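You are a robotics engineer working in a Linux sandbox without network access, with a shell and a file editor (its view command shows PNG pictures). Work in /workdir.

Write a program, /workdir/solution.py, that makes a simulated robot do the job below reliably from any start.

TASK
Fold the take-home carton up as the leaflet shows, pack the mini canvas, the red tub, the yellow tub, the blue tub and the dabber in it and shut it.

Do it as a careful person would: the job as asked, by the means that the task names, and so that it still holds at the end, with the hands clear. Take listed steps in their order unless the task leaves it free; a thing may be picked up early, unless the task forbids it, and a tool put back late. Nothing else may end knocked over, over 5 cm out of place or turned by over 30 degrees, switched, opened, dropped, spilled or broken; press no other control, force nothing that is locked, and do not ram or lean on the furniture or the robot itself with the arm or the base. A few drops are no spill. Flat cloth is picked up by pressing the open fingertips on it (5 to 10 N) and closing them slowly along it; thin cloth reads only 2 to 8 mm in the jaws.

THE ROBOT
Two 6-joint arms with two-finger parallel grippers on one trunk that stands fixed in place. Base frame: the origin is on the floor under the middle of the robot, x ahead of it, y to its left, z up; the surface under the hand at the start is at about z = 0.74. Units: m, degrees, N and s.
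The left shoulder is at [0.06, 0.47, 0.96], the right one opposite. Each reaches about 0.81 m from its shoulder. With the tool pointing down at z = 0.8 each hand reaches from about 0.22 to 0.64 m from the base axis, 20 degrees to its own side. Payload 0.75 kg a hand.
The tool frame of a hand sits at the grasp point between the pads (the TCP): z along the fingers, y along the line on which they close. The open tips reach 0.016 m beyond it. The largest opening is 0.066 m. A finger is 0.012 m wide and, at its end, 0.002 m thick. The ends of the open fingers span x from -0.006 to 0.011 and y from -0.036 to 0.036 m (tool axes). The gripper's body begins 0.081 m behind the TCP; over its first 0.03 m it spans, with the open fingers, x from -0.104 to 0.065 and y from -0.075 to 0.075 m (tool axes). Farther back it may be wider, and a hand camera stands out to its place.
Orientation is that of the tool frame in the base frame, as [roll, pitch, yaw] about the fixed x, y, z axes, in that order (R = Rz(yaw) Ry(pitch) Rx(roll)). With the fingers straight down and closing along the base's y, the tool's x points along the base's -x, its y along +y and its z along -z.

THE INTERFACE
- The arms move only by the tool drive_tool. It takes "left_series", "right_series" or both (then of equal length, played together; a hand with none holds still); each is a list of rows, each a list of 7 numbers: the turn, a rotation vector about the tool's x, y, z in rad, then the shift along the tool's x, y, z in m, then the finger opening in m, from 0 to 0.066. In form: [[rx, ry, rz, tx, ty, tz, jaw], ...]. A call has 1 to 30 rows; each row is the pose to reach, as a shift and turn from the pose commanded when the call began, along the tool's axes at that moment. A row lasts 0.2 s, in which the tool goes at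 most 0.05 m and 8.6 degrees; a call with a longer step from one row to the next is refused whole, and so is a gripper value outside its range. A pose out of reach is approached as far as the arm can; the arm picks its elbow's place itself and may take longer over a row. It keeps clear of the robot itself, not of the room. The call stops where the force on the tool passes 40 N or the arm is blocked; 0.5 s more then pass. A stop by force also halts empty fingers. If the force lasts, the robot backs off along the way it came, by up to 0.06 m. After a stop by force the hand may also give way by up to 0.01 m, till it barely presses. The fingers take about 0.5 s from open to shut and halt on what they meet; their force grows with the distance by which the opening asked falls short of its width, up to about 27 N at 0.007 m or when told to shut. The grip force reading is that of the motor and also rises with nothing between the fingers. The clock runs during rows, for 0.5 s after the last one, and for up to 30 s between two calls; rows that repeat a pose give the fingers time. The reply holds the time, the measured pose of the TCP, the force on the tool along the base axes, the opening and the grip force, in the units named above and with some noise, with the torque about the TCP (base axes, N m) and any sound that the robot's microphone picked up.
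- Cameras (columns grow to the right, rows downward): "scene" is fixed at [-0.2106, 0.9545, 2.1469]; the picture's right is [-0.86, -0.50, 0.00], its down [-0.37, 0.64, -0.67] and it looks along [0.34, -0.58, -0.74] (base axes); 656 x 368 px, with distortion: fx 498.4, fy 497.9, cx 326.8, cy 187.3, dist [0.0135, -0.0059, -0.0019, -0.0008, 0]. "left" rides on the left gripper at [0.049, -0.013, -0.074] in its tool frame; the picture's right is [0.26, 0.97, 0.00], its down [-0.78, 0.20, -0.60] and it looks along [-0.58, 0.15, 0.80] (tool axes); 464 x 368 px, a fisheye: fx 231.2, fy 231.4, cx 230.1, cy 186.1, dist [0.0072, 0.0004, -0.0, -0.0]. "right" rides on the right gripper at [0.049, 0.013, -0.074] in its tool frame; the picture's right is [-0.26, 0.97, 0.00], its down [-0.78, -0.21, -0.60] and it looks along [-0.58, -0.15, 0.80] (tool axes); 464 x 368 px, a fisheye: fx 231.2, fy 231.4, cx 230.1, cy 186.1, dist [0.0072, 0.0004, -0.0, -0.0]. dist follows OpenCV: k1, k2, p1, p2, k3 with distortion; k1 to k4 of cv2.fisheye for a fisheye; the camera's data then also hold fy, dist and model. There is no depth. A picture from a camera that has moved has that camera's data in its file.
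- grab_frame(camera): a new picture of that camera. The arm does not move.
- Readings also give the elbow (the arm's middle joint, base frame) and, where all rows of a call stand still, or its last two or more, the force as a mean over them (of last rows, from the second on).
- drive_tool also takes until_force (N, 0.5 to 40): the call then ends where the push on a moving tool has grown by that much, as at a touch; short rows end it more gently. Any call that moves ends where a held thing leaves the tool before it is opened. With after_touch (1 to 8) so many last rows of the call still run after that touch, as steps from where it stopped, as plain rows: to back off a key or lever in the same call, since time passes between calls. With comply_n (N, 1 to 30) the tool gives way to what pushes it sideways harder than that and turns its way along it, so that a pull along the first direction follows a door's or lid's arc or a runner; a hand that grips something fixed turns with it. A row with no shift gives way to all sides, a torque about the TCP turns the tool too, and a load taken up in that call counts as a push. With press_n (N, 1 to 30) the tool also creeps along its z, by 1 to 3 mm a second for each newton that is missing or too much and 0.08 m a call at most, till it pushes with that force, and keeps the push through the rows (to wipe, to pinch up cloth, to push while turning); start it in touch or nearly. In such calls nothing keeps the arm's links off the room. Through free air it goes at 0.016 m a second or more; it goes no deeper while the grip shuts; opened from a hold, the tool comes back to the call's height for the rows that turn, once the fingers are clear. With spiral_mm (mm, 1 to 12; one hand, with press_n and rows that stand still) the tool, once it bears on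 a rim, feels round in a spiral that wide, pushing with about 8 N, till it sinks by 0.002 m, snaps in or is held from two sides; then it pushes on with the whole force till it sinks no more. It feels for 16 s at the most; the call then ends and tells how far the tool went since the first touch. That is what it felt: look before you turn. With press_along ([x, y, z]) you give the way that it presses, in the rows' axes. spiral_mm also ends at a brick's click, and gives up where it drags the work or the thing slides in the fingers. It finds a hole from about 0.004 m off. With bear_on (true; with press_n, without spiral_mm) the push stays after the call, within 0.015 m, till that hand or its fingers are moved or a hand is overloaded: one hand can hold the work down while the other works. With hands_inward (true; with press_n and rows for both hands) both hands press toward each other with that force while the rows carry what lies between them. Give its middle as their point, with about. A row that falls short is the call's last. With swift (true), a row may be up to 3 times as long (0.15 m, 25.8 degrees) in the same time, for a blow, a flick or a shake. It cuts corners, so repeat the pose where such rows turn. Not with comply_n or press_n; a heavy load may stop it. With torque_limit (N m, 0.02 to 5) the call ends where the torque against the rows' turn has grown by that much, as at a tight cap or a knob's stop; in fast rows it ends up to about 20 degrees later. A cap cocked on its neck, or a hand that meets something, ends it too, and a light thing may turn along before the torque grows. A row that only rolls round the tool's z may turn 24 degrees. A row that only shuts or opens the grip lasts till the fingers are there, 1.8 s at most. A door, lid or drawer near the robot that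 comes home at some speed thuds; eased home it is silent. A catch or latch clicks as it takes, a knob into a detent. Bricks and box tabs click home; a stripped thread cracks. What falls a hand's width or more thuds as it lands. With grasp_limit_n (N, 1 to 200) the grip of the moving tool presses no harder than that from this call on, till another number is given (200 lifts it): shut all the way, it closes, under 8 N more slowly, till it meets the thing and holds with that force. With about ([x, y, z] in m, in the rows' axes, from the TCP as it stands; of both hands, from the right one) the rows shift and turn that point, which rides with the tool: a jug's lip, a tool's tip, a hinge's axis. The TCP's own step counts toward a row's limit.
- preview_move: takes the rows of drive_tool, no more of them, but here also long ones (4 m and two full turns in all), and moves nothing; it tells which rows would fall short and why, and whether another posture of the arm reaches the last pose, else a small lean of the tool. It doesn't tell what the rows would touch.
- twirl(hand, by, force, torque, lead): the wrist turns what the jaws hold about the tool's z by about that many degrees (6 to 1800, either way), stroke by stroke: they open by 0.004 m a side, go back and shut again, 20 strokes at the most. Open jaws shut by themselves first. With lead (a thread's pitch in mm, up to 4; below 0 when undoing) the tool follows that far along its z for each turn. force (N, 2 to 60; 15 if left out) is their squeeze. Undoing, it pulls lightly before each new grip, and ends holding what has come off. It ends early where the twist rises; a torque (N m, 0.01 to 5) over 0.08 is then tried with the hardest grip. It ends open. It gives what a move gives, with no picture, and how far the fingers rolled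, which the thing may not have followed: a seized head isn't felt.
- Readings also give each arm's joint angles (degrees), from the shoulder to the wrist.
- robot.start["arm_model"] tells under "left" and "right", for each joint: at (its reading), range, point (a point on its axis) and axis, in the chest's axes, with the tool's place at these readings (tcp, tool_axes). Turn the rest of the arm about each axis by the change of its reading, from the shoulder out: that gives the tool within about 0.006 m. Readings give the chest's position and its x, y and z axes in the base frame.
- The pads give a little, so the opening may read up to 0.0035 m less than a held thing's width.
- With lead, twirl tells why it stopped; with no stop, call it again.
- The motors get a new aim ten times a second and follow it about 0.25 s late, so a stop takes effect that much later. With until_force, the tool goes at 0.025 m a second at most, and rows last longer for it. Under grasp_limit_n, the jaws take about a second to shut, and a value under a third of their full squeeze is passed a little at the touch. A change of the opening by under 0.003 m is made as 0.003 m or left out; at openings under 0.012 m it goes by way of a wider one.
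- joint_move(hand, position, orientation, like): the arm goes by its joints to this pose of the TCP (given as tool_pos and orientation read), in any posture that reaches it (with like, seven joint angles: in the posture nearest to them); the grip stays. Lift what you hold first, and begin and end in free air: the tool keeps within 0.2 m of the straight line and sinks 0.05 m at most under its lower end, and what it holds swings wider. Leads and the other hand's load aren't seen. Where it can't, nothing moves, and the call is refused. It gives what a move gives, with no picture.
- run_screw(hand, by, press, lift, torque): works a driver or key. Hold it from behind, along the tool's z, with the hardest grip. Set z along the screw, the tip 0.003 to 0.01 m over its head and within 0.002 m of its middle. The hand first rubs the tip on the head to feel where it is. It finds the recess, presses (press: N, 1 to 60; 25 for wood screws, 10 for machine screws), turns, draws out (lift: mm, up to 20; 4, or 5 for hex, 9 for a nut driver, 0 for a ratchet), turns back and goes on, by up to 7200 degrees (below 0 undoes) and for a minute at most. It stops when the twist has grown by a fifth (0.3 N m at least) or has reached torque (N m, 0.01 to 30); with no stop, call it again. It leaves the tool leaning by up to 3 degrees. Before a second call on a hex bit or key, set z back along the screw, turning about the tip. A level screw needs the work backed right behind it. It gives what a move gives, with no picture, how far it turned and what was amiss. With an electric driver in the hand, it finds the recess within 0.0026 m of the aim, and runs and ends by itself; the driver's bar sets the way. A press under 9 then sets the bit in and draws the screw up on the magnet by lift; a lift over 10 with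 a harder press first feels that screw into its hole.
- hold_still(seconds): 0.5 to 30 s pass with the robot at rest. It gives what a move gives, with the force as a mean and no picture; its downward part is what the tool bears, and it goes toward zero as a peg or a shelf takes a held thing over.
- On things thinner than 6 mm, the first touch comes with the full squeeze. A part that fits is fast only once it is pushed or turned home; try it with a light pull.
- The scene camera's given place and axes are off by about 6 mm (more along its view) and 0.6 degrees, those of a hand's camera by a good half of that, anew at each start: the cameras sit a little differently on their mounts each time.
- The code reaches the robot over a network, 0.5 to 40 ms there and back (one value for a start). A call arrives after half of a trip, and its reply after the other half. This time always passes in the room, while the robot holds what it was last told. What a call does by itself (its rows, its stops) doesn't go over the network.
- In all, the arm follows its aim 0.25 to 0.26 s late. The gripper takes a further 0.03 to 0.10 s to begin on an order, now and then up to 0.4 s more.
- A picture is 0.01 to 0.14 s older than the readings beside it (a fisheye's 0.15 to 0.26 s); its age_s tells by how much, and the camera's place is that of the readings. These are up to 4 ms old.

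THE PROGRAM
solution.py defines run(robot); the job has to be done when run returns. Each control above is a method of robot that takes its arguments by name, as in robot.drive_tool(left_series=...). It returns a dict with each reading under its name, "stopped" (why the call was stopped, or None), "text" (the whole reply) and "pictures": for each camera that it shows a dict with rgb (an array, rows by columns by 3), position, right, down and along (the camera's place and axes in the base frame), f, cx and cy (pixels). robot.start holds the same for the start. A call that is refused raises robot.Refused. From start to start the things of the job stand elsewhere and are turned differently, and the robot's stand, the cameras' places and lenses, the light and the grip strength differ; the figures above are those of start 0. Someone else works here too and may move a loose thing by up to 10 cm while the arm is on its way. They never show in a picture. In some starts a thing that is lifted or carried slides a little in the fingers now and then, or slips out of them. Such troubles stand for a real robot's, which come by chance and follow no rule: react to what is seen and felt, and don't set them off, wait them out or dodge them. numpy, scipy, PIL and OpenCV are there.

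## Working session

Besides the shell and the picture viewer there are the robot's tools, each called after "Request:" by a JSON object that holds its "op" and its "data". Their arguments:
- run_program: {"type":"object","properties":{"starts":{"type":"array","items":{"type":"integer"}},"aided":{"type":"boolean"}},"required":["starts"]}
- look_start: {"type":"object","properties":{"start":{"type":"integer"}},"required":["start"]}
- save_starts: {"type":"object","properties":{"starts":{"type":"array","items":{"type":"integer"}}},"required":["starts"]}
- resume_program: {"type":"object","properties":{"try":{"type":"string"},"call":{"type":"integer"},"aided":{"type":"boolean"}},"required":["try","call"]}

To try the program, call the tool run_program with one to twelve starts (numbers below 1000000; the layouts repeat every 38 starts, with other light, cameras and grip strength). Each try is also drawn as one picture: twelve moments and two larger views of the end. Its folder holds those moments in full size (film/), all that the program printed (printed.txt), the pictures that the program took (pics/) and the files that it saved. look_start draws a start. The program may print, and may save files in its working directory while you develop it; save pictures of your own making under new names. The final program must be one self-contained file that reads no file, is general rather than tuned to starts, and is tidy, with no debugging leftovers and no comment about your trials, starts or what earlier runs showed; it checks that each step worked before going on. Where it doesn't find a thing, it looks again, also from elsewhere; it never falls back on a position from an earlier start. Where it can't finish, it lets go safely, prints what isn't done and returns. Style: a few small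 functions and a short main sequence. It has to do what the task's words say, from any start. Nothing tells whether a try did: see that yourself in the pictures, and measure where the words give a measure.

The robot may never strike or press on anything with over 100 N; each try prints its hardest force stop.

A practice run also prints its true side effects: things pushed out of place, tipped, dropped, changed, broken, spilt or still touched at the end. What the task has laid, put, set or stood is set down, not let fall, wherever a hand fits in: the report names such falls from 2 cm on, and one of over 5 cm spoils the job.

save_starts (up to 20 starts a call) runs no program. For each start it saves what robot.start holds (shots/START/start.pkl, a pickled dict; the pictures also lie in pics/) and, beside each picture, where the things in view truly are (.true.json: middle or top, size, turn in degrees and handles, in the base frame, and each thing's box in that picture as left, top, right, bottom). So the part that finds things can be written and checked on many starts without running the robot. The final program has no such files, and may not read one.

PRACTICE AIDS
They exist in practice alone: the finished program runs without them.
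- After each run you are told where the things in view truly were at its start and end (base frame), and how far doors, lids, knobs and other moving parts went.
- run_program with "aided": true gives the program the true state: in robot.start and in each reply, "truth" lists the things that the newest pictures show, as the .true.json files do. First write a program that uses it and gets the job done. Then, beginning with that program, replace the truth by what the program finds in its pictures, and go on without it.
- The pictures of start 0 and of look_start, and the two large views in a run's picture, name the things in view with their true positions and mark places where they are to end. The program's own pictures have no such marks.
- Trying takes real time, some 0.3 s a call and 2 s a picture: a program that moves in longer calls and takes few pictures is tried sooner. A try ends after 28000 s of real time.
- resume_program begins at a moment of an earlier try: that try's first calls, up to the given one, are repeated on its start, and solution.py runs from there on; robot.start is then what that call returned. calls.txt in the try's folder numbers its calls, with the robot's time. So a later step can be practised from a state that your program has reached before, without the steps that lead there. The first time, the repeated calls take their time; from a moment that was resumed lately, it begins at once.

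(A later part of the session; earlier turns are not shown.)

```bash
cd /workdir; cat src/11_job.py; cat src/01_geo.py
```

```text
# ---------------------------------------------------------------- The job

GOOD, MOVE_COST, HOPELESS = 4, 2.5, -14

# For each flap the hand that folds it. Then, for lifting it and for laying it over: places along the crease for that hand,
# places for the other hand, and how far inside the crease that one holds.
FLAPS = dict(side=('right', ([-15], [-15, 0, 15], 134), ([-45, -60, -25], [40, 20, 60], 114)),
             wing=('left', ([220], [205, 190], 132), ([280, 295, 260], [195, 215, 175], 108)),
             flap=('left', ([0], [0, -20, 20], 145), ([0], [0], 145)),
             front=('right', ([0], [0, -20, 20], 140), ([-30, -45, -10], [55, 35, 75], 120)))


def stand(rig, name):
    """The next action toward standing a flap up."""
    hand, *places = FLAPS[name.rstrip('LR')]
    action, (alongs, *hold) = (lay, places[1]) if rig.angle(name) > 38 else (lift, places[0])
    return action(rig, name, hand, alongs, (name, *hold))


def turn_in(rig, name):
    return fold_ear(rig, name, 'right' if name.startswith('fear') else 'left')


def make_front(rig, name):
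    wall, lip = rig.angle(name), rig.angle('top', 'inner')
    if wall + lip < 36:
        return stand(rig, name)
    return crease_lip(rig) if lip < 42 - 6 * rig.tried['crease_lip'] else roll_front(rig)


def make_back(rig, name):
    flat = rig.angle(name, 'lid') < 5
    return lift_lid(rig) if rig.tried['held'] < 1 + flat * (1 + rig.tried['raise_back']) else raise_back(rig)


def stood(rig, name): return rig.angle(name) + 10 * (max(rig.angle(ear + name[-1]) for ear in ('fear', 'bear')) > 30)
def rolled(rig, name): return bool(rig.locked) or rig.tried['squeezed'] > 3 and rig.angle(name, 'top', 'inner') > 250
def lifted(rig, name): return rig.angle(name) + min(15, rig.angle('lid'))
def closed(rig, name): return min(rig.angle('back', name) - 90, rig.angle('back') + 4, rig.angle('flap') + 50)


# A step takes actions till its progress reaches aim, or after some repeats least. It is taken up again if its progress
# falls below keep before its stage is over. home is where the carton best lies for it.
Step = collections.namedtuple('Step', 'what name action progress aim least keep home')
STAGES = [[*(Step('the sides', name, stand, stood, 76, 70, 68, (0.39, -0.11, 5)) for name in ('sideR', 'sideL')),
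           *(Step('the ears', name, turn_in, Rig.angle, 60, 55, 45, (0.385, -0.07, 6)) for name in ('fearR', 'fearL')),
           *(Step('the ears', name, turn_in, Rig.angle, 84, 76, 0, (0.385, -0.07, 6)) for name in ('bearR', 'bearL')),
           Step('the front wall', 'front', make_front, rolled, 1, 1, 0, (0.4, -0.08, 0))],
          [*(Step('the wings', name, stand, Rig.angle, 88, 85, 80, (0.39, -0.135, -1)) for name in ('wingR', 'wingL')),
           Step('the flap', 'flap', stand, Rig.angle, 55, 50, 40, (0.39, -0.135, -1)),
           *(Step('the back wall', name, turn_in, Rig.angle, 80, 74, 70, (0.385, -0.085, 0)) for name in ('bearR', 'bearL'))],
          [Step('the back wall', 'back', make_back, lifted, 31, 27, 0, (0.385, -0.085, 0))],
          [Step('the ' + name, name, pack, packed, 1, 1, 1, (0.385, -0.085, 0)) for name in PLACES],
          [Step('the lid', 'lid', shut, closed, 85, 83, 0, (0.385, -0.085, 0))]]


def survey(rig):
    """Finds the blank, the table's edge and the boards."""
    views = views_from(rig, STATIONS[1]) + views_from(rig, STATIONS[0])
    for hand, camera in rig.camera.items():
        camera.tint = table_tint([view for view in views if view.hand == hand])
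    T = find(views[:2], carton_shape({}), np.array([0.43, -0.1, TABLE_Z]), 0.2, range(-48, 49, 4), 0.005)[1]
    rig.belief = rig.belief.placed(T)
    if not rig.adopt(views, [rig.belief]):
        recover(rig)
    rig.near_edge, rig.far_edge = table_edge(views), max(rig.far_edge, rig.belief.points()[:, 0].max() + 0.01)
    for view in views[2:]:
        score, T = find([view], [('board', BOARD)], [0.48, 0, TABLE_Z] + 0.41 * OUTWARD[view.hand], 0.22, range(0, 180, 6), 0.004)
        print(f' board {score:.2f}', T[:2, 3].round(3), round(yaw_of(T)), 'edge', round(rig.near_edge, 3)) #dev
        rig.boards += [T] * int(score > 0.25)


def suspected(rig, T):
    """The states in which the last action may have left a carton that lies at about T."""
    loose = rig.belief.placed(T, 0.008).guessing(rig.belief.angles(), 2.5)
    return [loose.guessing(outcome).guessing(rig.locked, 1.5) for outcome in (*filter(None, rig.outcomes), {})]


def recover(rig):
    """Gets both hands clear, and finds the carton again from one station after another."""
    rig.retreat()
    for station in STATIONS[1:] + STATIONS[:1]:
        try:
            views, was = views_from(rig, station), rig.belief.carton()
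        except Upset:
            rig.retreat()
            continue
        T = find(views, carton_shape(rig.belief.angles()), was[:3, 3], 0.15, yaw_of(was) + np.arange(-48, 49, 4), 0.005)[1]
        if rig.adopt(views, suspected(rig, was) + suspected(rig, T)):
            return
    raise GaveUp("the carton can't be made out")


def review(rig):
    """Lifts the hands off the carton and looks at what has become of it."""
    for hand in sorted(HANDS, key=lambda hand: norm(rig.arm[hand].push)):
        rig.withdraw([hand])
    views = rig.views(HANDS)
    if not rig.adopt(views, suspected(rig, rig.belief.carton())):
        raise Upset('the carton does not look as expected')
    before = rig.belief.angles() #dev
    rig.belief = rig.belief.mended(views, rig.locked)
    for n in HINGES: abs(before[n] - rig.angle(n)) > 6 and print('MENDED', n, round(before[n]), round(rig.angle(n)), rig.truth.get(n, {}).get('now')) #dev


def perform(rig, plan):
    rig.doing = plan.__name__
    try:
        next(plan, None)
        if rig.outcomes:
            review(rig)
    except Upset as why:
        print('UPSET', rig.robot.n, why) #dev
        recover(rig)
    rig.report() #dev
    rig.tried[rig.doing] += bool(rig.outcomes)
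    rig.outcomes = []


def rating(rig, plan):
    rig.doing = plan.__name__
    return next(plan)


def move_carton(rig, target):
    return (carry if max(rig.angle('sideL'), rig.angle('sideR')) > 55 else slide)(rig, target)


def better_place(rig, step, score):
    """A place near the step's home where its next action would go clearly better than here, if there is one.
    Where room is short, the card may nudge a board."""
    real, here = rig.belief, rig.belief.carton()
    card, home = apply(inv(here), real.points()[::5]), np.array([max(step.home[0], rig.near_edge + 0.09), *step.home[1:]])
    def at(cell): return on_table(*home + np.multiply(cell, [0.02, 0.02, 10]))
    def fits(T): return T[0, 3] > rig.near_edge + 0.05 and apply(T, card)[:, 0].max() < rig.far_edge
    def crowding(T): return max(0, 6 - min(rig.off_boards(apply(between(here, T, t), card)) for t in (0.6, 1))) / 5

    prices = {cell: crowding(at(cell)) for cell in itertools.product(range(-2, 4), range(-5, 6), range(-3, 4)) if fits(at(cell))}
    cells, values, best = [cell for cell in prices if prices[cell] < 4.5], {}, (0, 0, 0)
    while cells and len(values) < (10 if max(score, values.get(best, score)) > -1 else 30) and values.get(best, -np.inf) < GOOD:
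        cell = min(cells, key=lambda cell: norm(np.subtract(cell, best)) + 0.3 * norm(cell) + 0.4 * prices[cell])
        cells.remove(cell)
        rig.belief = real.placed(at(cell))
        value, rig.belief = rating(rig, step.action(rig, step.name)) - prices[cell], real
        values[cell] = min(value, rating(rig, move_carton(rig, at(cell))) + GOOD) if value > score + MOVE_COST else value
        best = max(values, key=values.get)
    print(f' here {score:.1f};', *(f'{cell} {value:.1f}'.replace(', ', ',') for cell, value in values.items())) #dev
    return at(best) if values.get(best, -np.inf) > score + MOVE_COST else None


def attempt(rig, step):
    """Takes a step's next action, after moving the carton if the arms can't do it well where it lies."""
    for may_move in (True, True, False):
        mark(rig, step) #dev
        plan = step.action(rig, step.name)
        score = rating(rig, plan)
        target = better_place(rig, step, score) if may_move and score < GOOD - MOVE_COST else None
        if target is None:
            break
        move = move_carton(rig, target)
        rating(rig, move)
        print('MOVE', move.__name__, target[:2, 3].round(3), round(yaw_of(target))) #dev
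        perform(rig, move)
    if score < HOPELESS:
        raise GaveUp(f'the hands have no way to get at {step.what}')
    print('ACT', step.name, plan.__name__, round(score, 1)) #dev
    perform(rig, plan)


def work_through(rig, stage):
    """Works at the first step of a stage that is not done, or has come undone, till none is left."""
    tried = collections.defaultdict(collections.Counter)
    while True:
        step = next((step for step in stage if step.progress(rig, step.name) < rig.bars.get(step, step.aim)), None)
        rig.bars.update({done: done.keep for done in stage[:stage.index(step) if step else None]})
        if step is None:
            return
        rig.tried = tried[step]
        if rig.tried['attempts'] >= 20:
            raise GaveUp(f'{step.what} failed time after time')
        rig.tried['attempts'] += 1
        attempt(rig, step)
        rig.bars[step] = np.interp(rig.tried[rig.doing], [1, 3], [step.aim, step.least])


def stand_back(rig):
    """Puts back whatever is still held, and parks the hands."""
    try:
        for hand, arm in rig.arm.items():
            if arm.load:
                rig.travel({hand: raised(arm.load.taken_at, 50)})
                set_down(rig, hand, arm.load.taken_at)
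        rig.withdraw()
        rig.travel({})
    except Upset:
        rig.retreat()


def run(robot):
    rig = Rig(robot)
    try:
        survey(rig)
        for stage in STAGES:
            work_through(rig, stage)
            rig.locked = TRAY
    except (GaveUp, Upset) as why:
        to_do = (step.what for stage in STAGES for step in stage if rig.bars.get(step) != step.keep)
        print(f'Stopped: {why}. Not done:', ', '.join(dict.fromkeys(to_do)))
    stand_back(rig)
"""Folds the take-home carton, packs the art things in it and shuts it.

The hand cameras keep track of the carton's place, its crease angles and the arms' own errors. Each fold is made by one
hand while the other holds the carton down, and is looked at afterwards and repeated if need be. Folded card springs
back, so every flap is taken well past the angle at which it is to stay.

Poses are 4 x 4 matrices in metres; angles are in degrees; places on the carton are in millimetres.
"""
import collections
import itertools
import re
import time

import cv2
import numpy as np
from scipy.spatial import ConvexHull
from scipy.spatial.transform import Rotation

HANDS = ('left', 'right')
X, Y, Z = np.eye(3)
OUTWARD = {'left': Y, 'right': -Y}
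STILL = np.zeros(3)
TABLE_Z = 0.74


class Upset(Exception):
    """A move did not go as planned."""


class GaveUp(Exception):
    """The job can't be finished."""


# ---------------------------------------------------------------- Geometry

def sind(angle): return np.sin(np.radians(angle))
def cosd(angle): return np.cos(np.radians(angle))
def way(angle): return np.exp(1j * np.radians(angle))
def norm(v): return np.linalg.norm(v, axis=-1)
def unit(v): return np.asarray(v, float) / (np.linalg.norm(v) + 1e-12)
def rot(axis, angle): return cv2.Rodrigues(unit(axis) * np.radians(angle))[0]
def inv(T): return pose(T[:3, :3].T, -T[:3, :3].T @ T[:3, 3])
def apply(T, points): return np.asarray(points) @ T[:3, :3].T + T[:3, 3]
def yaw_of(T): return np.degrees(np.arctan2(T[1, 0], T[0, 0]))
def on_table(x, y, yaw): return pose(rot(Z, yaw), [x, y, TABLE_Z])
def shifted(T, shift): return pose(T[:3, :3], T[:3, 3] + shift)
def raised(T, mm): return shifted(T, Z * mm / 1000)
def turn_between(A, B): return Rotation.from_matrix(B[:3, :3] @ A[:3, :3].T).as_rotvec()
def turned(T, turn, shift): return pose(cv2.Rodrigues(turn)[0] @ T[:3, :3], T[:3, 3] + shift)
def between(A, B, t): return turned(A, turn_between(A, B) * t, (B - A)[:3, 3] * t)
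def steps(start, end, size): return np.linspace(start, end, int(abs(end - start) / size) + 2)
def other(hand): return HANDS[hand == 'left']


def pose(R, place):
    T = np.eye(4)
    T[:3, :3], T[:3, 3] = R, place
    return T


def about(point, axis, angle):
    turn = rot(axis, angle)
    return pose(turn, point - turn @ point)


def downward(closing):
    """The tool's axes with the fingers straight down, closing along a level direction."""
    return np.column_stack([np.cross(Z, closing), closing, -Z])
```

```bash
cd /workdir; cat src/08_plan.py; cat src/03_model.py; cat dev/lab2.py; cat b.sh r.sh g.sh seg.sh; cat final.py
```

```text
# ---------------------------------------------------------------- Choosing how the hands stand

LEANS = (-30, -18, -8, 8, 18, 30)
FRAIL = ('fearR', 'fearL', 'bearR', 'bearL', 'wingR', 'wingL')


class Stance:
    """A hand astride a crease. Places are in mm: x outward from the crease, y along it, z up from the parent panel.
    The hand leans along the crease and tilts across it; side says which finger is the outer one."""

    def __init__(self, rig, hand, name, along, lean, tilt, side):
        self.rig, self.hand, self.name, self.along, self.lean, self.tilt, self.side = rig, hand, name, along, lean, tilt, side
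        self.key, self.frame, self.score = (rig.doing, hand, name, lean, side), None, -np.inf

    def locate(self, panels):
        parent, point, axis, _ = PANELS[self.name]
        out = np.cross(Z, axis)
        self.frame = panels[NAMES.index(parent)] @ pose(np.column_stack([out, -axis, Z]), point + abs(axis) * self.along / 1000 + Z * CARD / 2)

    def look(self, **doubts):
        self.rig.check(self.hand, **doubts)
        self.locate(self.rig.belief.frames())

    def enter(self, row):
        self.rig.enter({self.hand: row})

    def axes(self, tilt=0.):
        return rot(Y, -self.tilt - tilt) @ rot(X, self.lean) @ downward(self.side * X)

    def row(self, finger, x, z, gap, tilt=0., push=STILL, y=0., jaw=None):
        """Puts the inner (-1) or outer (1) fingertip, or their middle (0), at a place; tilt leans the wrist inward."""
        R = self.axes(tilt)
        corner = TIP + [-0.0049 * np.clip(R[2, 0] * 12, -1, 1), finger * self.side * gap / 2000, 0]
        return self.frame @ pose(R, np.array([x, y, z]) / 1000 - R @ corner), max(0, gap if jaw is None else jaw) / 1000, self.frame[:3, :3] @ push

    def bulge(self, finger, toward, depth):
        """How far the finger's last stretch stands out from its tip in a direction."""
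        R = self.axes()
        foot = 3.7 - 4.9 * np.clip(R[2, 0] * 12, -1, 1)
        corners = [(x - foot, finger * self.side * y, -d) for d in (0, depth) for x in (-1.2 - .346 * d, 8.6 + .209 * d) for y in (.092 * d, 2.2 + .406 * d)]
        return (corners @ R.T @ toward).max()


def some(rows):
    return [rows[k] for k in sorted({round(k) for k in np.linspace(0, len(rows) - 1, 6)})]


def strained(hand, row):
    """The pose that has to be commanded for a row's push."""
    q = solve(hand, row[0])
    return chain(hand, q + row[2] @ jacobian(hand, q)[3:, :6] / STIFFNESS)[0]


def ease(hand, rows):
    """A score for how far these rows keep the arm from its limits; it is good above 4 and doubtful below 0."""
    play = comfort(hand, [row[0] for row in rows])
    return min(15, play, 4 * play - 9)


def finger_room(rig, T, gap, card):
    """The least distance in mm from the fingers to the boards, the robot's stand and some points of the card."""
    tips, shanks = fingertips(T, gap), fingertips(shifted(T, -0.07 * T[:3, 2]), gap + 0.04)
    stand = self_room(np.vstack([tips, shanks]), np.array([0.006, 0.006, 0.03, 0.03]), ())
    return min(rig.off_boards(tips) - 6, stand, 1000 * norm(card[:, None] - apply(T, [-0.025 * Z, -0.045 * Z])).min(initial=1) - 15)


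def choose(rig, hand, name, path, alongs, tilts=(0,), leans=LEANS, cost=0.12, beside=(), later=None, clear_of=()):
    """The stance in which a path leaves the arm the most play, beside the other hand's rows and with the fingers clear of some panels.
    Early places and tilts, small leans and untried stances are preferred."""
    panels, hurdles = rig.belief.frames(), rig.belief.guessing(later or {}).frames()
    card = rig.belief.points()[np.isin(EDGE_PANEL, [NAMES.index(panel) for panel in clear_of])]
    commanded = [balls(other(hand), strained(other(hand), row)) for row in beside]
    beside, best, bar = [balls(other(hand), row[0]) for row in beside], None, -np.inf
    for along, tilt, lean, side in itertools.product(alongs, tilts, sorted(leans, key=abs), (1, -1)):
        stance = Stance(rig, hand, name, along, lean, tilt, side)
        price, stale = cost * abs(lean) + min(2, 20 * cost) * tilts.index(tilt) + abs(along - alongs[0]) / 20, 2 * min(2, rig.tried[stance.key])
        if 15 - price - stale < bar:
            continue
        stance.locate(panels)
        rows = path(stance)
        price += abs(solve(hand, rows[0][0]) - rig.arm[hand].q).max() / 100
        stance.score = ease(hand, rows) - price
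        for row in some(rows):
            if stance.score - stale > bar:
                room = min(rig.room(hand, row[0], hurdles, beside), finger_room(rig, *row[:2], card), self_room(*balls(hand, strained(hand, row)), commanded) + 8)
                stance.score = min(stance.score, room / 2 - price)
        if stance.score - stale > bar:
            best, bar = stance, stance.score - stale
    return best


def approach(rig, places):
    """Brings the open hands over the first rows of their stances, by so many mm, and checks the carton from there."""
    rig.tried.update(stance.key for stance in places)
    print(' stances', *[f'{s.name} {s.hand[0]} along {s.along:.0f} lean {s.lean} tilt {s.tilt} side {s.side} score {s.score:.1f};' for s in places]) #dev
    rig.travel({stance.hand: rig.above(row[0], height) for stance, (row, height) in places.items()})
    rig.check(*(stance.hand for stance in places))
    for stance in places:
        stance.locate(rig.belief.frames())


def bear(rig, hand, reading):
    """Presses down where a hand stands till the arm's force reading is about that."""
    arm = rig.arm[hand]
    for _ in range(4):
        force = max(2, norm(arm.push))
        more = np.clip(0.6 * (reading - norm(arm.force)), -3, min(7, 22 - force))
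        if abs(more) < 1.5:
            break
        rig.drive({hand: [(None, arm.jaw, -(force + more) * Z)]})


def brace(row, force):
    """The holding hand's push against the working hand's row."""
    return -force * Z - 0.7 * row[2] * [1, 1, 0]


class Team:
    """One hand works at a crease while the shut fingertips of the other hold the carton down on the table.
    hold gives a crease, places along it and a distance inside it for that hand."""

    def __init__(self, rig, hand, name, path, alongs, hold, hold_tilts=(0, 15, -15, 30, -30, 42, -42), later=None, **ranges):
        self.rig, self.hand, self.arm, self.force, self.reading = rig, hand, rig.arm[hand], 0., 0.
        self.inside = hold[2] if callable(hold[2]) else lambda stance: hold[2]

        def worker(beside): return choose(rig, hand, name, path, alongs, beside=beside, later=later, **ranges)

        def holder(rows, beside):
            push = brace(max(rows, key=lambda row: norm(row[2][:2])), 10)
            def spot(stance): return [(*stance.row(1, -self.inside(stance), 0, 0)[:2], push)]
            stance = choose(rig, other(hand), hold[0], spot, hold[1], hold_tilts, (-42, -30, -15, 0, 15, 30, 42), 0.03, beside, later, FRAIL)
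            return stance, spot(stance)

        def worse(pair): return min(stance.score for stance in pair)

        alone, pairs = path(worker(())), []
        for beside in (some(alone), ()):
            if not pairs or worse(pairs[0]) < 4:
                first = worker(holder(alone, beside)[1])
                second, spot = holder(path(first), some(path(first)))
                pairs.append((first if first.score > 5 else worker(spot), second))
        self.worker, self.holder = max(pairs, key=worse)
        self.score = min(self.worker.score, self.holder.score, 500 * (apply(self.held()[0], TIP)[0] - rig.near_edge - 0.006))

    def held(self, height=0., force=0.):
        return self.holder.row(1, -self.inside(self.holder), height, 0, push=-force * Z)

    def begin(self, row, height=40, reading=25):
        """Brings the working hand over its first row, presses the carton down and looks where that has left it."""
        rig, hand = self.rig, self.holder.hand
        approach(rig, {self.worker: (row, height), self.holder: (self.held(), 65)})
        landing = [self.held(height) for height in (35, 15, 9, 5, 2)] + [self.held(0, force) for force in (1, 2.5, 4)]
        rig.drive({hand: landing}, jaws_first=True, grasp_limit_n=200)
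        if (rig.tool(hand) - self.held()[0])[2, 3] > 0.009:
            raise Upset('the holding hand has landed on an edge')
        bear(rig, hand, reading)
        self.force, self.reading = norm(rig.arm[hand].push), reading
        self.worker.look(shift=0.006)

    def miss(self):
        """How far the working hand is short of its aim, in mm: outward as the real part, upward as the imaginary one."""
        x, _, z = (apply(self.rig.wanted(self.hand), TIP) - apply(self.rig.tool(self.hand), TIP)) @ self.worker.frame[:3, :3]
        return 1000 * complex(x, z)

    def skew(self):
        """By how much a push has to lean along the crease to aim at the holding hand, so that it does not turn the carton."""
        x, y, _ = (apply(self.rig.tool(self.holder.hand), TIP) - apply(self.rig.tool(self.hand), TIP)) @ self.worker.frame[:3, :3]
        return y / abs(x)

    def shake_off(self):
        """Rocks the working hand and lifts it further, for as long as the card clings to its fingers."""
        for _ in range(4):
            if norm(self.arm.force) < 12 and abs(self.miss()) < 15:
                break
            T = self.rig.wanted(self.hand)
            rocked = [about(apply(T, TIP), self.worker.frame[:3, 0], angle) @ T for angle in (12, -12, 0)]
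            self.work([(at, self.arm.jaw, STILL) for at in (*rocked, raised(T, 15))], tag='SHAKE')

    def work(self, rows, every=99, tag='', **options):
        """Drives the working hand under load, so many rows at a time, and braces the carton against it."""
        for k in range(0, len(rows), every):
            if k and norm(self.arm.force) < 22:
                self.arm.catch_up(0.7, 3)
            part = rows[k:k + every]
            braced = [(None, 0, brace(row, self.force)) for row in part]
            self.rig.drive({self.hand: part, self.holder.hand: braced}, **options)
            if tag: self.rig.state(f'{tag} /{self.force:.0f}', self.hand, self.holder.hand) #dev
            self.force = min(25, self.force + np.clip(0.5 * (self.reading - 2 - norm(self.rig.arm[self.holder.hand].force)), 0, 3))
        self.arm.trim = np.zeros(6)
# ---------------------------------------------------------------- The carton's build
# Its frame lies under the middle of the base, with y toward the lid. L and R are its left and right as seen from the front
# wall; fear and bear are the front and back ears.

CARD = 0.0028
SPAN = dict(side=48.5, front=48.2, top=6.8, inner=44.6, back=48., lid=183.2, wing=40.6, flap=38.7)
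SLOTS = [np.array([(k * 33, -92.1), (k * 69.5, -92.1), (k * 69.5, -87.3), (k * 33, -87.3)][::-k]) / 1000 for k in (-1, 1)]


def cut_blank():
    """For each panel its parent, a point on its crease, the crease's axis and its outline on the flat blank."""
    middle = dict(base=(None, 0, 1, [(91.5, -96.5), (91.5, 96.5)]),
                  front=('base', -96.5, -1, [(93.6, -144.7), (93.6, -96.5)]),
                  top=('front', -144.7, -1, [(89.7, -151.5), (90, -144.7)]),
                  inner=('top', -151.5, -1, [(32.5, -196.1), (35, -199), (66, -199), (68.5, -196.1), (86.6, -196.1), (89.7, -151.5)]),
                  back=('base', 96.5, 1, [(92, 96.5), (92, 144.5)]),
                  lid=('back', 144.5, 1, [(86.7, 144.5), (86.7, 327.7)]),
                  flap=('lid', 327.7, 1, [(81.5, 327.7), (69.5, 366.4)]))
    right = dict(side=('base', (91.5, 0), (0, -1), [(91.5, -93.3), (140, -93.3), (140, 93.3), (91.5, 93.3)]),
                 fear=('side', (0, -93.3), (-1, 0), [(95.3, -152), (128, -152), (138.1, -133), (138.1, -93.3), (95.3, -93.3)]),
                 bear=('side', (0, 93.3), (1, 0), [(95.3, 93.3), (138.1, 93.3), (138.1, 128), (128, 147.1), (95.3, 147.1)]),
                 wing=('lid', (86.7, 0), (0, -1), [(86.7, 149.2), (97, 152.4), (107, 160.6), (117, 173.6), (127.3, 193), (127.3, 304.5), (86.7, 320.2)]))
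    panels = {name: (parent, (0, y), (sense, 0), half + [(-u, v) for u, v in half[::-1]]) for name, (parent, y, sense, half) in middle.items()}
    for (end, k), (name, (parent, point, axis, outline)) in itertools.product((('L', -1), ('R', 1)), right.items()):
        panels[name + end] = parent + end * (parent in right), (k * point[0], point[1]), (axis[0], k * axis[1]), [(k * u, v) for u, v in outline][::k]
    return {name: (parent, np.array([*point, 500 * CARD]) / 1000, np.array([*axis, 0.]), np.array(outline) / 1000)
            for name, (parent, point, axis, outline) in panels.items()}


PANELS = cut_blank()
NAMES = list(PANELS)
HINGES = NAMES[1:]


def lineage(name):
    return [] if name == 'base' else lineage(PANELS[name][0]) + [name]


def fold(angles):
    """Each panel's pose in the carton's frame at these crease angles."""
    frames = {'base': np.eye(4)}
    for name in HINGES:
        parent, point, axis, _ = PANELS[name]
        frames[name] = frames[parent] @ about(point, axis, angles.get(name, 0.))
    return frames


def hull(outline):
    """Outward normals and distances of the lines that bound an outline."""
    planes = ConvexHull(outline).equations
    return planes[:, :2], -planes[:, 2]


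def beyond(bounds, points):
    """How far points lie outside a hull, seen from above; below 0 inside it."""
    return (points[..., :2] @ bounds[0].T - bounds[1]).max(-1)


MOVED_BY = np.array([[hinge in lineage(name) for hinge in HINGES] for name in NAMES])
HULLS = [hull(PANELS[name][3]) for name in NAMES]


def border_points():
    """Points along the panels' borders: panel, place, outward normal, and the panel that is creased on there (or -1)."""
    found = []
    for i, name in enumerate(NAMES):
        for outline in [PANELS[name][3]] + SLOTS * (name == 'base'):
            for a, b in zip(outline, np.roll(outline, -1, 0)):
                out, count = unit([(b - a)[1], -(b - a)[0]]), round(norm(b - a) / 0.005)
                for p in a + np.outer(np.arange(count) + 0.5, b - a) / max(count, 1):
                    joined = [j for j, bounds in enumerate(HULLS) if j != i and beyond(bounds, p + 0.0005 * out) < 0]
                    if not joined or joined[0] > i:
                        found += [(i, (*p, z), (*out, 0), joined[0] if joined else -1) for z in (0, CARD)]
    return [np.array(column) for column in zip(*found)]


EDGE_PANEL, EDGE_POINT, EDGE_OUT, EDGE_CREASE = border_points()


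def panel_hits(frames, eye, points):
    """For each panel, where the line of sight to each point meets it (1 is at the point), or inf."""
    hits = np.full((len(NAMES), len(points)), np.inf)
    for i, bounds in enumerate(HULLS):
        start = apply(inv(frames[i]), eye)
        ray = apply(inv(frames[i]), points) - start
        for z in (0.0003, CARD - 0.0003):
            t = (z - start[2]) / np.where(abs(ray[:, 2]) < 1e-9, 1e-9, ray[:, 2])
            hits[i] = np.minimum(hits[i], np.where((beyond(bounds, start + ray * t[:, None]) < -0.0003) & (t > 0), t, np.inf))
    return hits




# ================================================================ development harness
import builtins, pickle, traceback
np.set_printoptions(suppress=True, linewidth=200)
SIM = globals().get('SIM'); OPT = globals().get('OPT', {})
if not SIM:
    _LOG = open('log.txt', 'w')
    def print(*a): builtins.print(*a, file=_LOG); _LOG.flush()
NICE = {'left side':'sideL','right side':'sideR','left front ear':'fearL','right front ear':'fearR','left back ear':'bearL','right back ear':'bearR','front wall':'front','wall top':'top','inner wall':'inner','back wall':'back','lid':'lid','lid flap':'flap','left lid wing':'wingL','right lid wing':'wingR'}
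VIEW = dict(az=-100, el=15, width=.45)
def _bel(b): return {k: v for k, v in b.__dict__.items() if k not in ('debug', 'views')}
def _revive(cls, d): o = cls.__new__(cls); o.__dict__.update(d); return o
class Counted:
    def __init__(s, robot, n=0): s._r = robot; s.n = n; s.start = robot.start; s.Refused = robot.Refused; s.rig = None; s.states = {}; s.clock = 0
    def __getattr__(s, name):
        def call(**kw):
            s.n += 1; r = getattr(s._r, name)(**kw); s.clock = r.get('clock', s.clock)
            if s.rig: s.rig.note(r)
            if name == 'grab_frame' and s.rig: s.rig.seen.update(s.rig.fresh)
            return r
        return call
class Lab(Rig):
    def __init__(s, robot):
        s.truth = {}; s.fresh = set(); s.seen = set(); s.said = {}; s.moan = None; s.step = 0; s.last_fit = ''; super().__init__(robot); s.note(robot.start); robot.rig = s
    def note(s, r):
        if r.get('truth'): s.fresh = set()
        for t in r.get('truth') or []:
            n = t['name'].replace('take-home ', '').replace('carton ', ''); n = NICE.get(n, n); s.truth[n] = t; s.fresh.add(n)
    def take(s, r):
        super().take(r)
        extra = [l for l in r['text'].split('\n') if l and not l.startswith(('left_', 'right_', 'clock', 'chest', 'stops so far', 'left joints', 'right joints'))]
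        if extra or r['stopped']:
            m = ' '.join(extra or [r['stopped']]).replace(', approached as far as the arm can', '').replace('(the readings are from after the stop)', '').replace('the commanded pose is now the measured one', '')[:170]; key = ''.join(c for c in m if c.isalpha())
            if key != s.moan: print('   !!', s.robot.n, m)
            s.moan = key
        if SIM and SIM.hits: print('   !! hits', s.robot.n, SIM.hits); SIM.hits = {}
    def views(s, hands):
        s.seen = set(); return super().views(hands)
    def keep(s, views, beliefs, tag):
        if SIM: return OPT.get('looks') and SIM.frames.extend(cv2.resize(v.rgb, OPT['view']['size']) for v in views)
        pics = [dict(cam=v.hand, jpg=cv2.imencode('.jpg', v.rgb, [cv2.IMWRITE_JPEG_QUALITY, 93])[1], read=v.read, q=v.q, gap=s.arm[v.hand].gap, camera=v.camera.__dict__) for v in views]
        pickle.dump(dict(n=s.robot.n, tag=tag, doing=s.doing, pics=pics, beliefs=[_bel(b) for b in beliefs], truth={n: s.truth[n] for n in s.seen}), open('log.pkl', 'ab'))
    def really(s, name, view):
        s.keep([view], [s.belief], name); t = s.truth.get(name) if name in s.seen else None
        return f"true {t['centre']} {t['yaw']}" if t else ''
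    def errors(s, b):
        out = {n: b.angles()[n] - s.truth[n]['now'] for n in HINGES if n in s.seen}
        if 'carton' in s.seen:
            t = s.truth['carton']; C = b.carton(); out.update(mm=1000 * norm(C[:2, 3] - t['centre'][:2]), yaw=yaw_of(C) - t['yaw'])
        return out
    def told(s, views, beliefs, best):
        s.keep(views, beliefs, 'look'); e = s.errors(best)
        print(f" see {s.robot.n} {''.join(v.hand[0] for v in views)} {best.share:.2f} {best.fits}", ' '.join(f'{n}{v:+.0f}' for n, v in e.items() if abs(v) > (3.5 if n != 'mm' else 7)))
        if best.share > .5:
            wrong = {n: s.truth[n]['now'] for n in HINGES if abs(e.get(n, 0)) > 20}
            if wrong or e.get('mm', 0) > 25: print('WRONG', s.robot.n, {n: round(v) for n, v in e.items() if abs(v) > 20})
            if wrong and OPT.get('mend'): best.__dict__.update({k: v for k, v in best.guessing(wrong, 3).__dict__.items() if k in 'xP'})
    def report(s):
        a = s.belief.angles(); C = s.belief.carton(); was = s.__dict__.setdefault('reported', {}); out = []
        for n in HINGES:
            t = s.truth.get(n, {}).get('now', np.nan) if n in s.seen else np.nan
            if abs(a[n] - was.get(n, 0)) > 4 or abs(a[n] - t) > 6: out.append(f'{n}={a[n]:.0f}({t:.0f})'); was[n] = a[n]
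        print(f'  -> {s.robot.n} t={s.robot.clock:.0f}', C[:2, 3].round(3), round(yaw_of(C)), *out)
    def state(s, tag, *hands, view=None, both=0):
        if not OPT.get('log', 1): return
        C = s.belief.carton(); out = f' #{s.robot.n} {tag}'
        for h in hands:
            a = s.arm[h]
            if h != hands[0] and not both: out += f' | hold {norm(a.force):.0f}'; continue
            out += f" | {h[0]} {(apply(inv(C) @ s.tool(h), TIP) * 1000).round(0)} e{(C[:3, :3].T @ (a.read - a.goal)[:3, 3] * 1000).round(0)} F{(C[:3, :3].T @ a.force).round(0)} gap {a.gap * 1000:.1f}/{a.grip:.0f}"
        new = {n: s.truth[n]['now'] for n in HINGES if n in s.fresh and abs(s.truth[n]['now'] - s.said.get(n, 0)) > 1.6}; s.said.update(new)
        t = s.truth.get('carton'); out += ' | ' + ' '.join(f'{n}={v:.0f}' for n, v in new.items()) + (f" | {t['centre']} {t['yaw']} {t['tilt']}" if t else '')
        print(out.replace('. ', ' ').replace('.]', ']').replace('  ', ' ').replace('[ ', '['))
        if SIM and OPT.get('touch'): print('      ', SIM.touch())
        if SIM and OPT.get('view'): SIM.view(**{**VIEW, **OPT['view']}, tag=tag)
def mark(g, step):
    late = not isinstance(step, str) and g.robot.clock > OPT.get('until', 1e9)
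    if not isinstance(step, str): g.step = [any(x is step for x in st) for st in STAGES].index(True); step = step.name
    if OPT.get('upto') == step or late: raise KeyboardInterrupt
    print(f'== mark {g.robot.n} {step}')
    d = {k: v for k, v in g.__dict__.items() if k not in ('robot', 'arm', 'belief', 'camera', 'bars')}
    d['done'] = [(x.what, x.name) for x, v in g.bars.items() if v == x.keep]
    d.update(arm={h: dict(a.__dict__, load=a.load and tuple(a.load)) for h, a in g.arm.items()}, camera={h: c.__dict__ for h, c in g.camera.items()}, belief=_bel(g.belief))
    if SIM: return pickle.dump((SIM.state(), pickle.dumps(d)), open(f"/workdir/scratch/marks/{OPT.get('id', 'a')}{g.robot.n}.pkl", 'wb'))
    g.robot.states[g.robot.n] = pickle.dumps(d); pickle.dump(g.robot.states, open('states.pkl', 'wb'))
def _rig(r):
    st = globals().get('RESUME')
    if not st: return Lab(r)
    d = pickle.loads(st[1]); g = _revive(Lab, d); g.arm = {h: _revive(Arm, dict(a, load=a['load'] and Load(*a['load']))) for h, a in d['arm'].items()}
    g.camera = {h: _revive(Camera, c) for h, c in d['camera'].items()}; g.belief = _revive(Belief, dict(d['belief'], views=None)); g.robot = r; r.rig = g; r.n = st[0]
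    g.bars = {x: x.keep for st in STAGES for x in st if (x.what, x.name) in d.get('done', [])}
    return g
def run(robot):
    g = _rig(Counted(robot))
    try:
        if 'main' in globals(): main(g)
        else:
            if not globals().get('RESUME'):
                if SIM and OPT.get('first'):
                    g.step = [any(x.name == OPT['first'] for x in st) for st in STAGES].index(True); setup(g)
                    g.bars = {x: -99 for x in itertools.takewhile(lambda x: x.name != OPT['first'], STAGES[g.step])}
                else: survey(g)
            for k, stage in list(enumerate(STAGES))[g.step:]:
                if k: g.locked = TRAY
                if k == 3 and OPT.get('nopack'): continue
                work_through(g, [x for x in stage if g.bars.get(x) != -99]); print('DONE', k, round(g.robot.clock))
            print('FINISHED')
    except KeyboardInterrupt: mark(g, 'end'); return g
    except (GaveUp, Upset) as why: print('GAVEUP', why)
    except Exception: print('ERROR', traceback.format_exc())
    mark(g, 'end'); stand_back(g)
    if not SIM: g.robot.grab_frame(camera='scene')
    return g
def setup(g):
    t = g.truth['carton']; g.belief = g.belief.placed(on_table(*t['centre'][:2], t['yaw']), .003, 1).guessing({n: g.truth[n]['now'] for n in HINGES}, 2); g.near_edge = SIM.P['edge']
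    g.boards = [on_table(x, y, yaw + 90) for x, y, yaw in SIM.P['boards'] or []]
    views = views_from(g, STATIONS[1])
    for hand, camera in g.camera.items(): camera.tint = table_tint([view for view in views if view.hand == hand])
    g.adopt(views, [g.belief])
#!/bin/bash
# b.sh "OPT dict" [extra dev files]: development build
cd /workdir; O=${1:-"{}"}; shift; { cat src/[01]*.py; echo; echo "OPT = $O"; cat dev/lab2.py; for f in "$@"; do cat dev/$f; done; } > solution.py; python3 -m py_compile solution.py
#!/bin/bash
# r.sh try call "OPT" files...
T=$1; N=$2; shift 2; /workdir/b.sh "$@"
python3 - <<PY
import pickle,glob
S=pickle.load(open(sorted(glob.glob('/workdir/runs/$T*'))[0]+'/states.pkl','rb'))
open('/workdir/solution.py','a').write('\nRESUME=($N,%r)\n'%S[$N])
PY
#!/bin/bash
# very brief log
W=${W:-400} ./f.sh runs/$1/log.txt | sed 's/stopped in row [0-9]* //; s/the force on the tool passed its limit/F/; s/(the readings[^)]*)//; s/; the commanded pose is now the measured one//; s/np.float64//g; s/ hand)/)/; s/\[ */[/; s/  */ /g; s/0\.\([0-9][0-9][0-9]\)/.\1/g; s/start_flap/sf/; s/^ACT //; s/fold_ear/fe/; s/the carton does not look as expected/UNEXP/' | grep -v '^ *!! [0-9]* .*F at\|^ board' | sed 's/^ here \([^;]*\);.*/ here \1/' | cut -c1-${C:-130}
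#!/bin/bash
# seg.sh run from to: the log between two marks
awk -v a=$2 -v b=$3 '/^== mark/{on=($3>=a && $3<b)} on' runs/$1/log.txt | sed 's/stopped in row . //; s/the force on the tool passed its limit/F/; s/(the readings.*//; s/np.float64//g' | grep -v '^UPSET.*F at\|^== mark' | cut -c1-${W:-170}
"""Builds the final solution.py from src, without the development lines."""
import glob, re, sys
text = ''.join(open(f).read() for f in sorted(glob.glob('/workdir/src/[01]*.py')))
text = ''.join(l for l in text.splitlines(True) if not l.rstrip().endswith('#dev'))
text = re.sub(r""", tag=(f?'[^']*'|name)""", '', text)
text = re.sub(r'\n{4,}', '\n\n\n', text).rstrip() + '\n'
assert not re.search(r'\btag\b|#dev|truth|\.state\(|\bmark\(|debug', text), re.findall(r'.*(?:\btag\b|#dev|truth|\.state\(|\bmark\(|debug).*', text)
open(sys.argv[1] if len(sys.argv) > 1 else '/workdir/solution.py', 'w').write(text)
compile(text, 'solution.py', 'exec'); print(len(text.splitlines()), 'lines', len(text), 'chars')
```

```bash
cd /workdir; cat src/04_view.py; cat scratch/multi.py; cat scratch/truecam.py; cat scratch/nw.py; cat scratch/truereg2.py
```

```text
# ---------------------------------------------------------------- The hand cameras

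class Camera:
    """A hand camera: its fisheye lens, and its mount on the tool as fitted to the fingers in its picture."""

    def __init__(self, picture, tool, gap):
        self.f = np.array([picture['f'], picture.get('fy', picture['f'])])
        self.centre = np.array([picture['cx'], picture['cy']])
        self.bend = [*np.asarray(picture.get('dist', []), float)[3::-1], 1]
        axes = Rotation.from_matrix(np.column_stack([picture['right'], picture['down'], picture['along']])).as_matrix()
        self.mount = self.fit_mount(picture['rgb'].max(2), inv(tool) @ pose(axes, picture['position']), gap)
        self.tint = np.zeros(3)

    def project(self, points, eye):
        p = apply(inv(eye), points)
        off_axis = np.hypot(p[..., 0], p[..., 1]) + 1e-12
        angle = np.arctan2(off_axis, p[..., 2])
        return p[..., :2] * (angle * np.polyval(self.bend, angle * angle) / off_axis)[..., None] * self.f + self.centre

    @staticmethod
    def finger_edges(gap):
        """Points on the fingers' outlines, with the direction of each."""
        lines = [((-1.18, .03, 16), (-.346, .092, -1), np.linspace(2, 50, 20), 1), ((-1.18, .03, 16), (1, 0, 0), np.linspace(1.95, 7.8, 6), -1),
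                 ((8.57, 2.2, 16), (.209, .406, -1), np.linspace(2, 35, 20), -1)]
        both = [((np.add(start, np.multiply(along, d)) / 1000 + Y * gap / 2) * [1, k, 1], np.multiply(along, [1, k, 1]) * k * sense)
                for k in (-1, 1) for start, along, spread, sense in lines for d in spread]
        return map(np.array, zip(*both))

    def fit_mount(self, grey, given, gap):
        points, along = self.finger_edges(gap)
        x, prior = np.zeros(6), np.diag(np.repeat([0.005, 0.0035], 3) ** -2)
        def seen(x, shift=0.): return self.project(points + shift, turned(given, x[:3], x[3:]))
        for reach in (25, 15, 8, 4, 3, 2):
            uv = seen(x)
            normal = (seen(x, along * 1e-4) - uv)[:, ::-1] * [-1, 1]
            normal /= norm(normal)[:, None]
            d = np.arange(-reach - 1, reach + 1.01, 0.5)
            lines = (uv[:, None] + normal[:, None] * d[:, None]).astype(np.float32)
            smooth = cv2.GaussianBlur(np.minimum(grey, 255 if reach < 5 else 110).astype(np.float32), (0, 0), 0.7)
            profile, d = cv2.remap(smooth, lines[..., 0], lines[..., 1], cv2.INTER_LINEAR), d[1:-1]
            rise = np.clip(profile[:, 2:] - profile[:, :-2], 0, None)
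            from_dark = rise * (profile[:, 1:-1] < 170)
            peak = (from_dark * np.exp(-0.5 * (d / reach) ** 2)).argmax(1)
            mass = (rise * (abs(np.arange(len(d)) - peak[:, None]) <= 3)) ** 2
            found = uv + normal * (mass @ d / (mass.sum(1) + 1e-9))[:, None]
            for _ in range(6):
                miss, *nudged = [((seen(x + 1e-5 * e) - found) * normal).sum(1) for e in np.eye(7, 6, -1)]
                J = (nudged - miss).T / 1e-5
                weight = (from_dark.max(1) > 5) / (max(0.5, reach / 4) ** 2 + miss ** 2)
                x = x - np.linalg.solve(J.T @ (J * weight[:, None]) + prior, J.T @ (weight * miss) + prior @ x)
        return turned(given, x[:3], x[3:])


class View:
    """A hand camera's picture with the arm's readings; blind marks the fingers and whatever is too dark to judge."""

    def __init__(self, rgb, camera, arm):
        self.rgb, self.camera, self.hand, self.read, self.q = rgb, camera, arm.hand, arm.read, arm.q
        self.eye = arm.read @ camera.mount
        self.fingers = np.zeros(rgb.shape[:2], np.uint8)
        cv2.circle(self.fingers, tuple(map(int, camera.centre)), 550, 1, 640)
        for k in (-1, 1):
            finger = camera.project((FINGER + Y * arm.gap / 2) * [1, k, 1], camera.mount)
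            cv2.fillConvexPoly(self.fingers, cv2.convexHull(finger.astype(np.int32)), 1)
        light = np.percentile(rgb[self.fingers == 0][:, 0], 85)
        dark = cv2.morphologyEx((rgb.max(2) < 0.33 * light).astype(np.uint8), cv2.MORPH_OPEN, np.ones((6, 6)))
        self.blind = cv2.dilate(dark | self.fingers, np.ones((7, 7))).astype(np.float32)
        self.log = np.log(rgb.astype(np.float32) + 8)
        self.shade, self.warmth = np.log(rgb[..., 0] + np.float32(0.25 * light)), self.log[..., 0] - self.log[..., 1]

    def edge_profiles(self, uv, normal, kind, outline, reach):
        """Shifts along each edge's normal, how strongly the picture shows the edge at each, and which edges are hidden."""
        fine = 2 if reach < 8 else 1
        d, two = np.arange(-reach - 2, reach + 2.1, 1 / fine), 2 * fine

        def sample(image, aside, border=0):
            lines = (uv[:, None] + normal[:, None] * d[:, None] + aside * normal[:, None, ::-1] * [1, -1]).astype(np.float32)
            return cv2.remap(image, lines[..., 0], lines[..., 1], cv2.INTER_LINEAR, borderValue=border)

        def across(image, blur):
            image = cv2.GaussianBlur(image, (0, 0), blur + reach / 25)
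            profile = sum(sample(image, aside) for aside in (-2, 0, 2)) / 3
            return profile, profile[:, fine:-3 * fine] - profile[:, 3 * fine:-fine]

        shade, drop = across(self.shade, 0.6)
        groove = np.minimum(shade[:, :-2 * two], shade[:, 2 * two:]) - shade[:, two:-two]
        strength = np.choose(kind[:, None], [drop, -drop, 1.5 * abs(drop), 3 * groove])
        strength = np.maximum(strength, outline[:, None] * np.maximum(0.4 * abs(drop), 2 * (across(self.warmth, 1.2)[1] - 0.012)))
        hidden = sample(self.blind, 0, 1)[:, two:-two] > 0
        return d[two:-two], np.where(hidden, 0, strength), hidden[:, hidden.shape[1] // 2]


exec(open('/workdir/scratch/nw.py').read())
import inspect,multiprocessing as mp,textwrap
src=open('/workdir/src/05_track.py').read()
a=src.index('    def fitted'); b=src.index('    def seeing')
f=textwrap.dedent(src[a:b]).replace('def fitted(self, view):','def fitted2(self, view, offset=0., first=0):').replace("    for doubt in (1, 0.6, 0.35, 0.2, 0.12, 0.07, 0.04, 0, 0):","    new.x += offset\n    for doubt in (1, 0.6, 0.35, 0.2, 0.12, 0.07, 0.04, 0, 0)[first:]:")
exec(f); Belief.fitted2=fitted2
def offset(b,view,d):
    # least-surprising state change that moves the carton relative to this camera by d
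    H=np.zeros((3,38)); H[:,3:6]=np.eye(3); c=b.carton()[:3,3]
    Jq=jacobian(view.hand,view.q); r=c-view.read[:3,3]
    H[:,Belief.ARM[view.hand]]=-(Jq[3:]+np.cross(Jq[:3].T,r).T)
    H=H[:2]; return b.P@H.T@np.linalg.solve(H@b.P@H.T,d[:2])
def job(run):
    out=[]
    for k,e in enumerate(rd(run)):
        if e['tag']!='look' or k%int(sys.argv[1]): continue
        views=[mkview(p) for p in e['pics']]
        bs=[revive(Belief,dict(d,views=None)) for d in e['beliefs']]
        b=bs[0] if len(bs)==1 else max(bs,key=lambda b:b.seeing(views).score)
        for v in views:
            F=b.fitted(v)
            if F.edges.sum()>25:
                R=b.carton()[:3,:3]; res={'base':(F.score,F.share)}
                def best(fs): g=max(fs,key=lambda g:g.score); return g.score,g.share,1000*norm(apply(inv(g.eye(v)),g.carton()[:3,3])-apply(inv(F.eye(v)),F.carton()[:3,3]))
                D=[R@[dx*.010,dy*.010,0] for dx,dy in ((0,1),(0,-1),(1,0),(-1,0))]
                res['prior0']=best([b.fitted2(v,offset(b,v,d),0) for d in D])
                res['fit2']=best([b.fitted2(v,F.x-b.x+offset(b,v,d),2) for d in D])
                res['fit4']=best([b.fitted2(v,F.x-b.x+offset(b,v,d),4) for d in D])
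                res['narrow']=best([b.fitted2(v,0,2)])
                n=b.anew(); n.loosen(Belief.ARM[v.hand],[*np.radians([.15,.2,.3,.7,.7,.7]),.001,.001,.001]); res['loose']=best([n.fitted(v)])
                out.append((run,e['n'],v.hand,e['doing'],F.edges.sum(),res))
            b=F if F.share>.45 else b
    return out
if __name__=='__main__':
    runs=[os.path.basename(d) for p in sys.argv[2:] for d in sorted(glob.glob(f'/workdir/runs/{p}*'))]
    with mp.Pool(2) as p: R=sum(p.map(job,runs,1),[])
    pickle.dump(R,open('/workdir/scratch/multi.pkl','wb'))
    print(len(R))
exec(open('/workdir/scratch/multi.py').read().split('def job')[0])
def job(run):
    out=[]; last={h:None for h in HANDS}
    for k,e in enumerate(rd(run)):
        if e['tag']!='look' or 'carton' not in e['truth'] or e['truth']['carton']['tilt']>0 or e['truth']['carton']['centre'][2]>.7415: continue
        if out and out[-1]['n']==e['n']: continue
        views=[mkview(p) for p in e['pics']]; t=e['truth']['carton']
        bs=[revive(Belief,dict(d,views=None)) for d in e['beliefs']]
        known={n:e['truth'][n]['now'] for n in HINGES if n in e['truth']}
        b=min(bs,key=lambda b:sum(abs(b.angles()[n]-v) for n,v in known.items()))
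        b=b.placed(on_table(*t['centre'][:2],t['yaw']),.0004,.3).anew([0,1],[0,0],[.001,.001]).guessing(known,.7)
        for v in views:
            s=Belief.ARM[v.hand]; idx=range(s.start,s.stop)
            sd=np.r_[np.radians([.7,.7,.8,1.5,1.5,1.5]),.003,.003,.003]
            n=b.anew(idx,b.x[s],sd); F=n.fitted(v)
            if F.edges.sum()<60: continue
            if F.share<.8:
                R=b.carton()[:3,:3]; D=[R@[dx*.010,dy*.010,0] for dx,dy in ((0,1),(0,-1),(1,0),(-1,0))]
                F=max([F]+[n.fitted2(v,F.x-n.x+offset(n,v,d),2) for d in D],key=lambda g:g.score)
            J=jacobian(v.hand,v.q)
            # likelihood over the six tool errors: posterior minus prior information
            Po,Pr=J@F.P[s,s]@J.T,J@n.P[s,s]@J.T; I=np.linalg.inv(Po)-np.linalg.inv(Pr); eta=np.linalg.solve(Po,J@F.x[s])-np.linalg.solve(Pr,J@n.x[s])
            out.append(dict(run=run,n=e['n'],hand=v.hand,doing=e['doing'],q=v.q,read=v.read,err=J@F.x[s],Po=Po,I=I,eta=eta,share=F.share,edges=F.edges.sum(),filt=b.x[s].copy(),x=F.x[s].copy()))
    return out
if __name__=='__main__':
    runs=[os.path.basename(d) for p in sys.argv[1:] for d in sorted(glob.glob(f'/workdir/runs/{p}*'))]
    with mp.Pool(2) as p: R=sum(p.map(job,runs,1),[])
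    pickle.dump(R,open('/workdir/scratch/truecam.pkl','wb')); print(len(R))
import sys,pickle,os,glob,types,time
os.environ['OMP_NUM_THREADS']=os.environ['OPENBLAS_NUM_THREADS']='1'
for f in sorted(glob.glob('/workdir/src/[01]*.py')): exec(compile(open(f).read(),f,'exec'))
cv2.setNumThreads(1); np.set_printoptions(suppress=True,linewidth=200)
def revive(cls,d): o=cls.__new__(cls); o.__dict__.update(d); return o
def mkview(p):
    rgb=p['rgb'] if 'rgb' in p else cv2.imdecode(p['jpg'],1)
    return View(rgb,revive(Camera,p['camera']),types.SimpleNamespace(hand=p['cam'],read=p['read'],q=p['q'],gap=p['gap']))
def rd(run):
    f=open(sorted(glob.glob(f'/workdir/runs/{run}*'))[0]+'/log.pkl','rb'); out=[]
    while True:
        try: out.append(pickle.load(f))
        except EOFError: return out
def overlay(v,B,tag='',sc=1.):
    im=v.rgb[:,:,::-1].copy(); im[v.blind>0,0]=110; im=cv2.resize(im,None,fx=sc,fy=sc,interpolation=cv2.INTER_CUBIC)
    if B is not None and hasattr(B,'debug'):
        uv,n,kind,hidden,total,r=B.debug
        for p,k,h,t in zip(uv,kind,hidden,total):
            c=(120,60,60) if h else ((0,200,0) if k<2 else (200,200,0)) if t>.15 else (0,0,255) if k<2 else (0,140,255)
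            cv2.circle(im,tuple(((p+.5)*sc).astype(int).tolist()),1,c,-1)
    im=cv2.rotate(im,cv2.ROTATE_180); cv2.putText(im,tag,(4,14),0,.5,(0,255,255),1); return im
def sheet(ims,cols):
    while len(ims)%cols: ims.append(ims[0]*0)
    cv2.imwrite('/workdir/scratch/a.png',np.vstack([np.hstack(ims[i:i+cols]) for i in range(0,len(ims),cols)]))
exec(open('/workdir/scratch/truereg.py').read().split("if __name__")[0].replace("[.0007]*3","[SH]*3"))
SH=.0003
nz=[.1,.1,.1,.25,.25,.25]
best=fit([],(),nz)[0]
for it in range(2):
    for j in range(6):
        for v in (.03,.06,.1,.15,.25,.35,.5):
            t=list(nz); t[j]=v; ll=fit([],(),t,0)[0]
            if ll>best: best,nz=ll,t
    print(nz,round(best))
ll,c,offs=fit([],(),nz); print('sd',(offs.std(0)*[1,1,1,2,2,2,2,2,2]).round(2),'mean',(offs.mean(0)*[1,1,1,2,2,2,2,2,2]).round(2))
fit(allf,(),nz); fit([],('mount',),nz); fit(['1f','2f','2x'],(),nz); fit([],('scale',),nz)
for key,o in zip(groups,offs):
    rows=[r for r in R if (r['run'],r['hand'])==key]
    if key[0][-2:] in('25','79','76'):
        print(key,len(rows),(o*[1,1,1,2,2,2,2,2,2]).round(1))
        for r in rows[::max(1,len(rows)//7)]: print('    ',r['n'],r['doing'],'filter',np.degrees(r['filt'][:6]).round(1),(r['filt'][6:]*1000).round(0),'view',np.degrees(r['x'][:6]).round(1),(r['x'][6:]*1000).round(0))
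```

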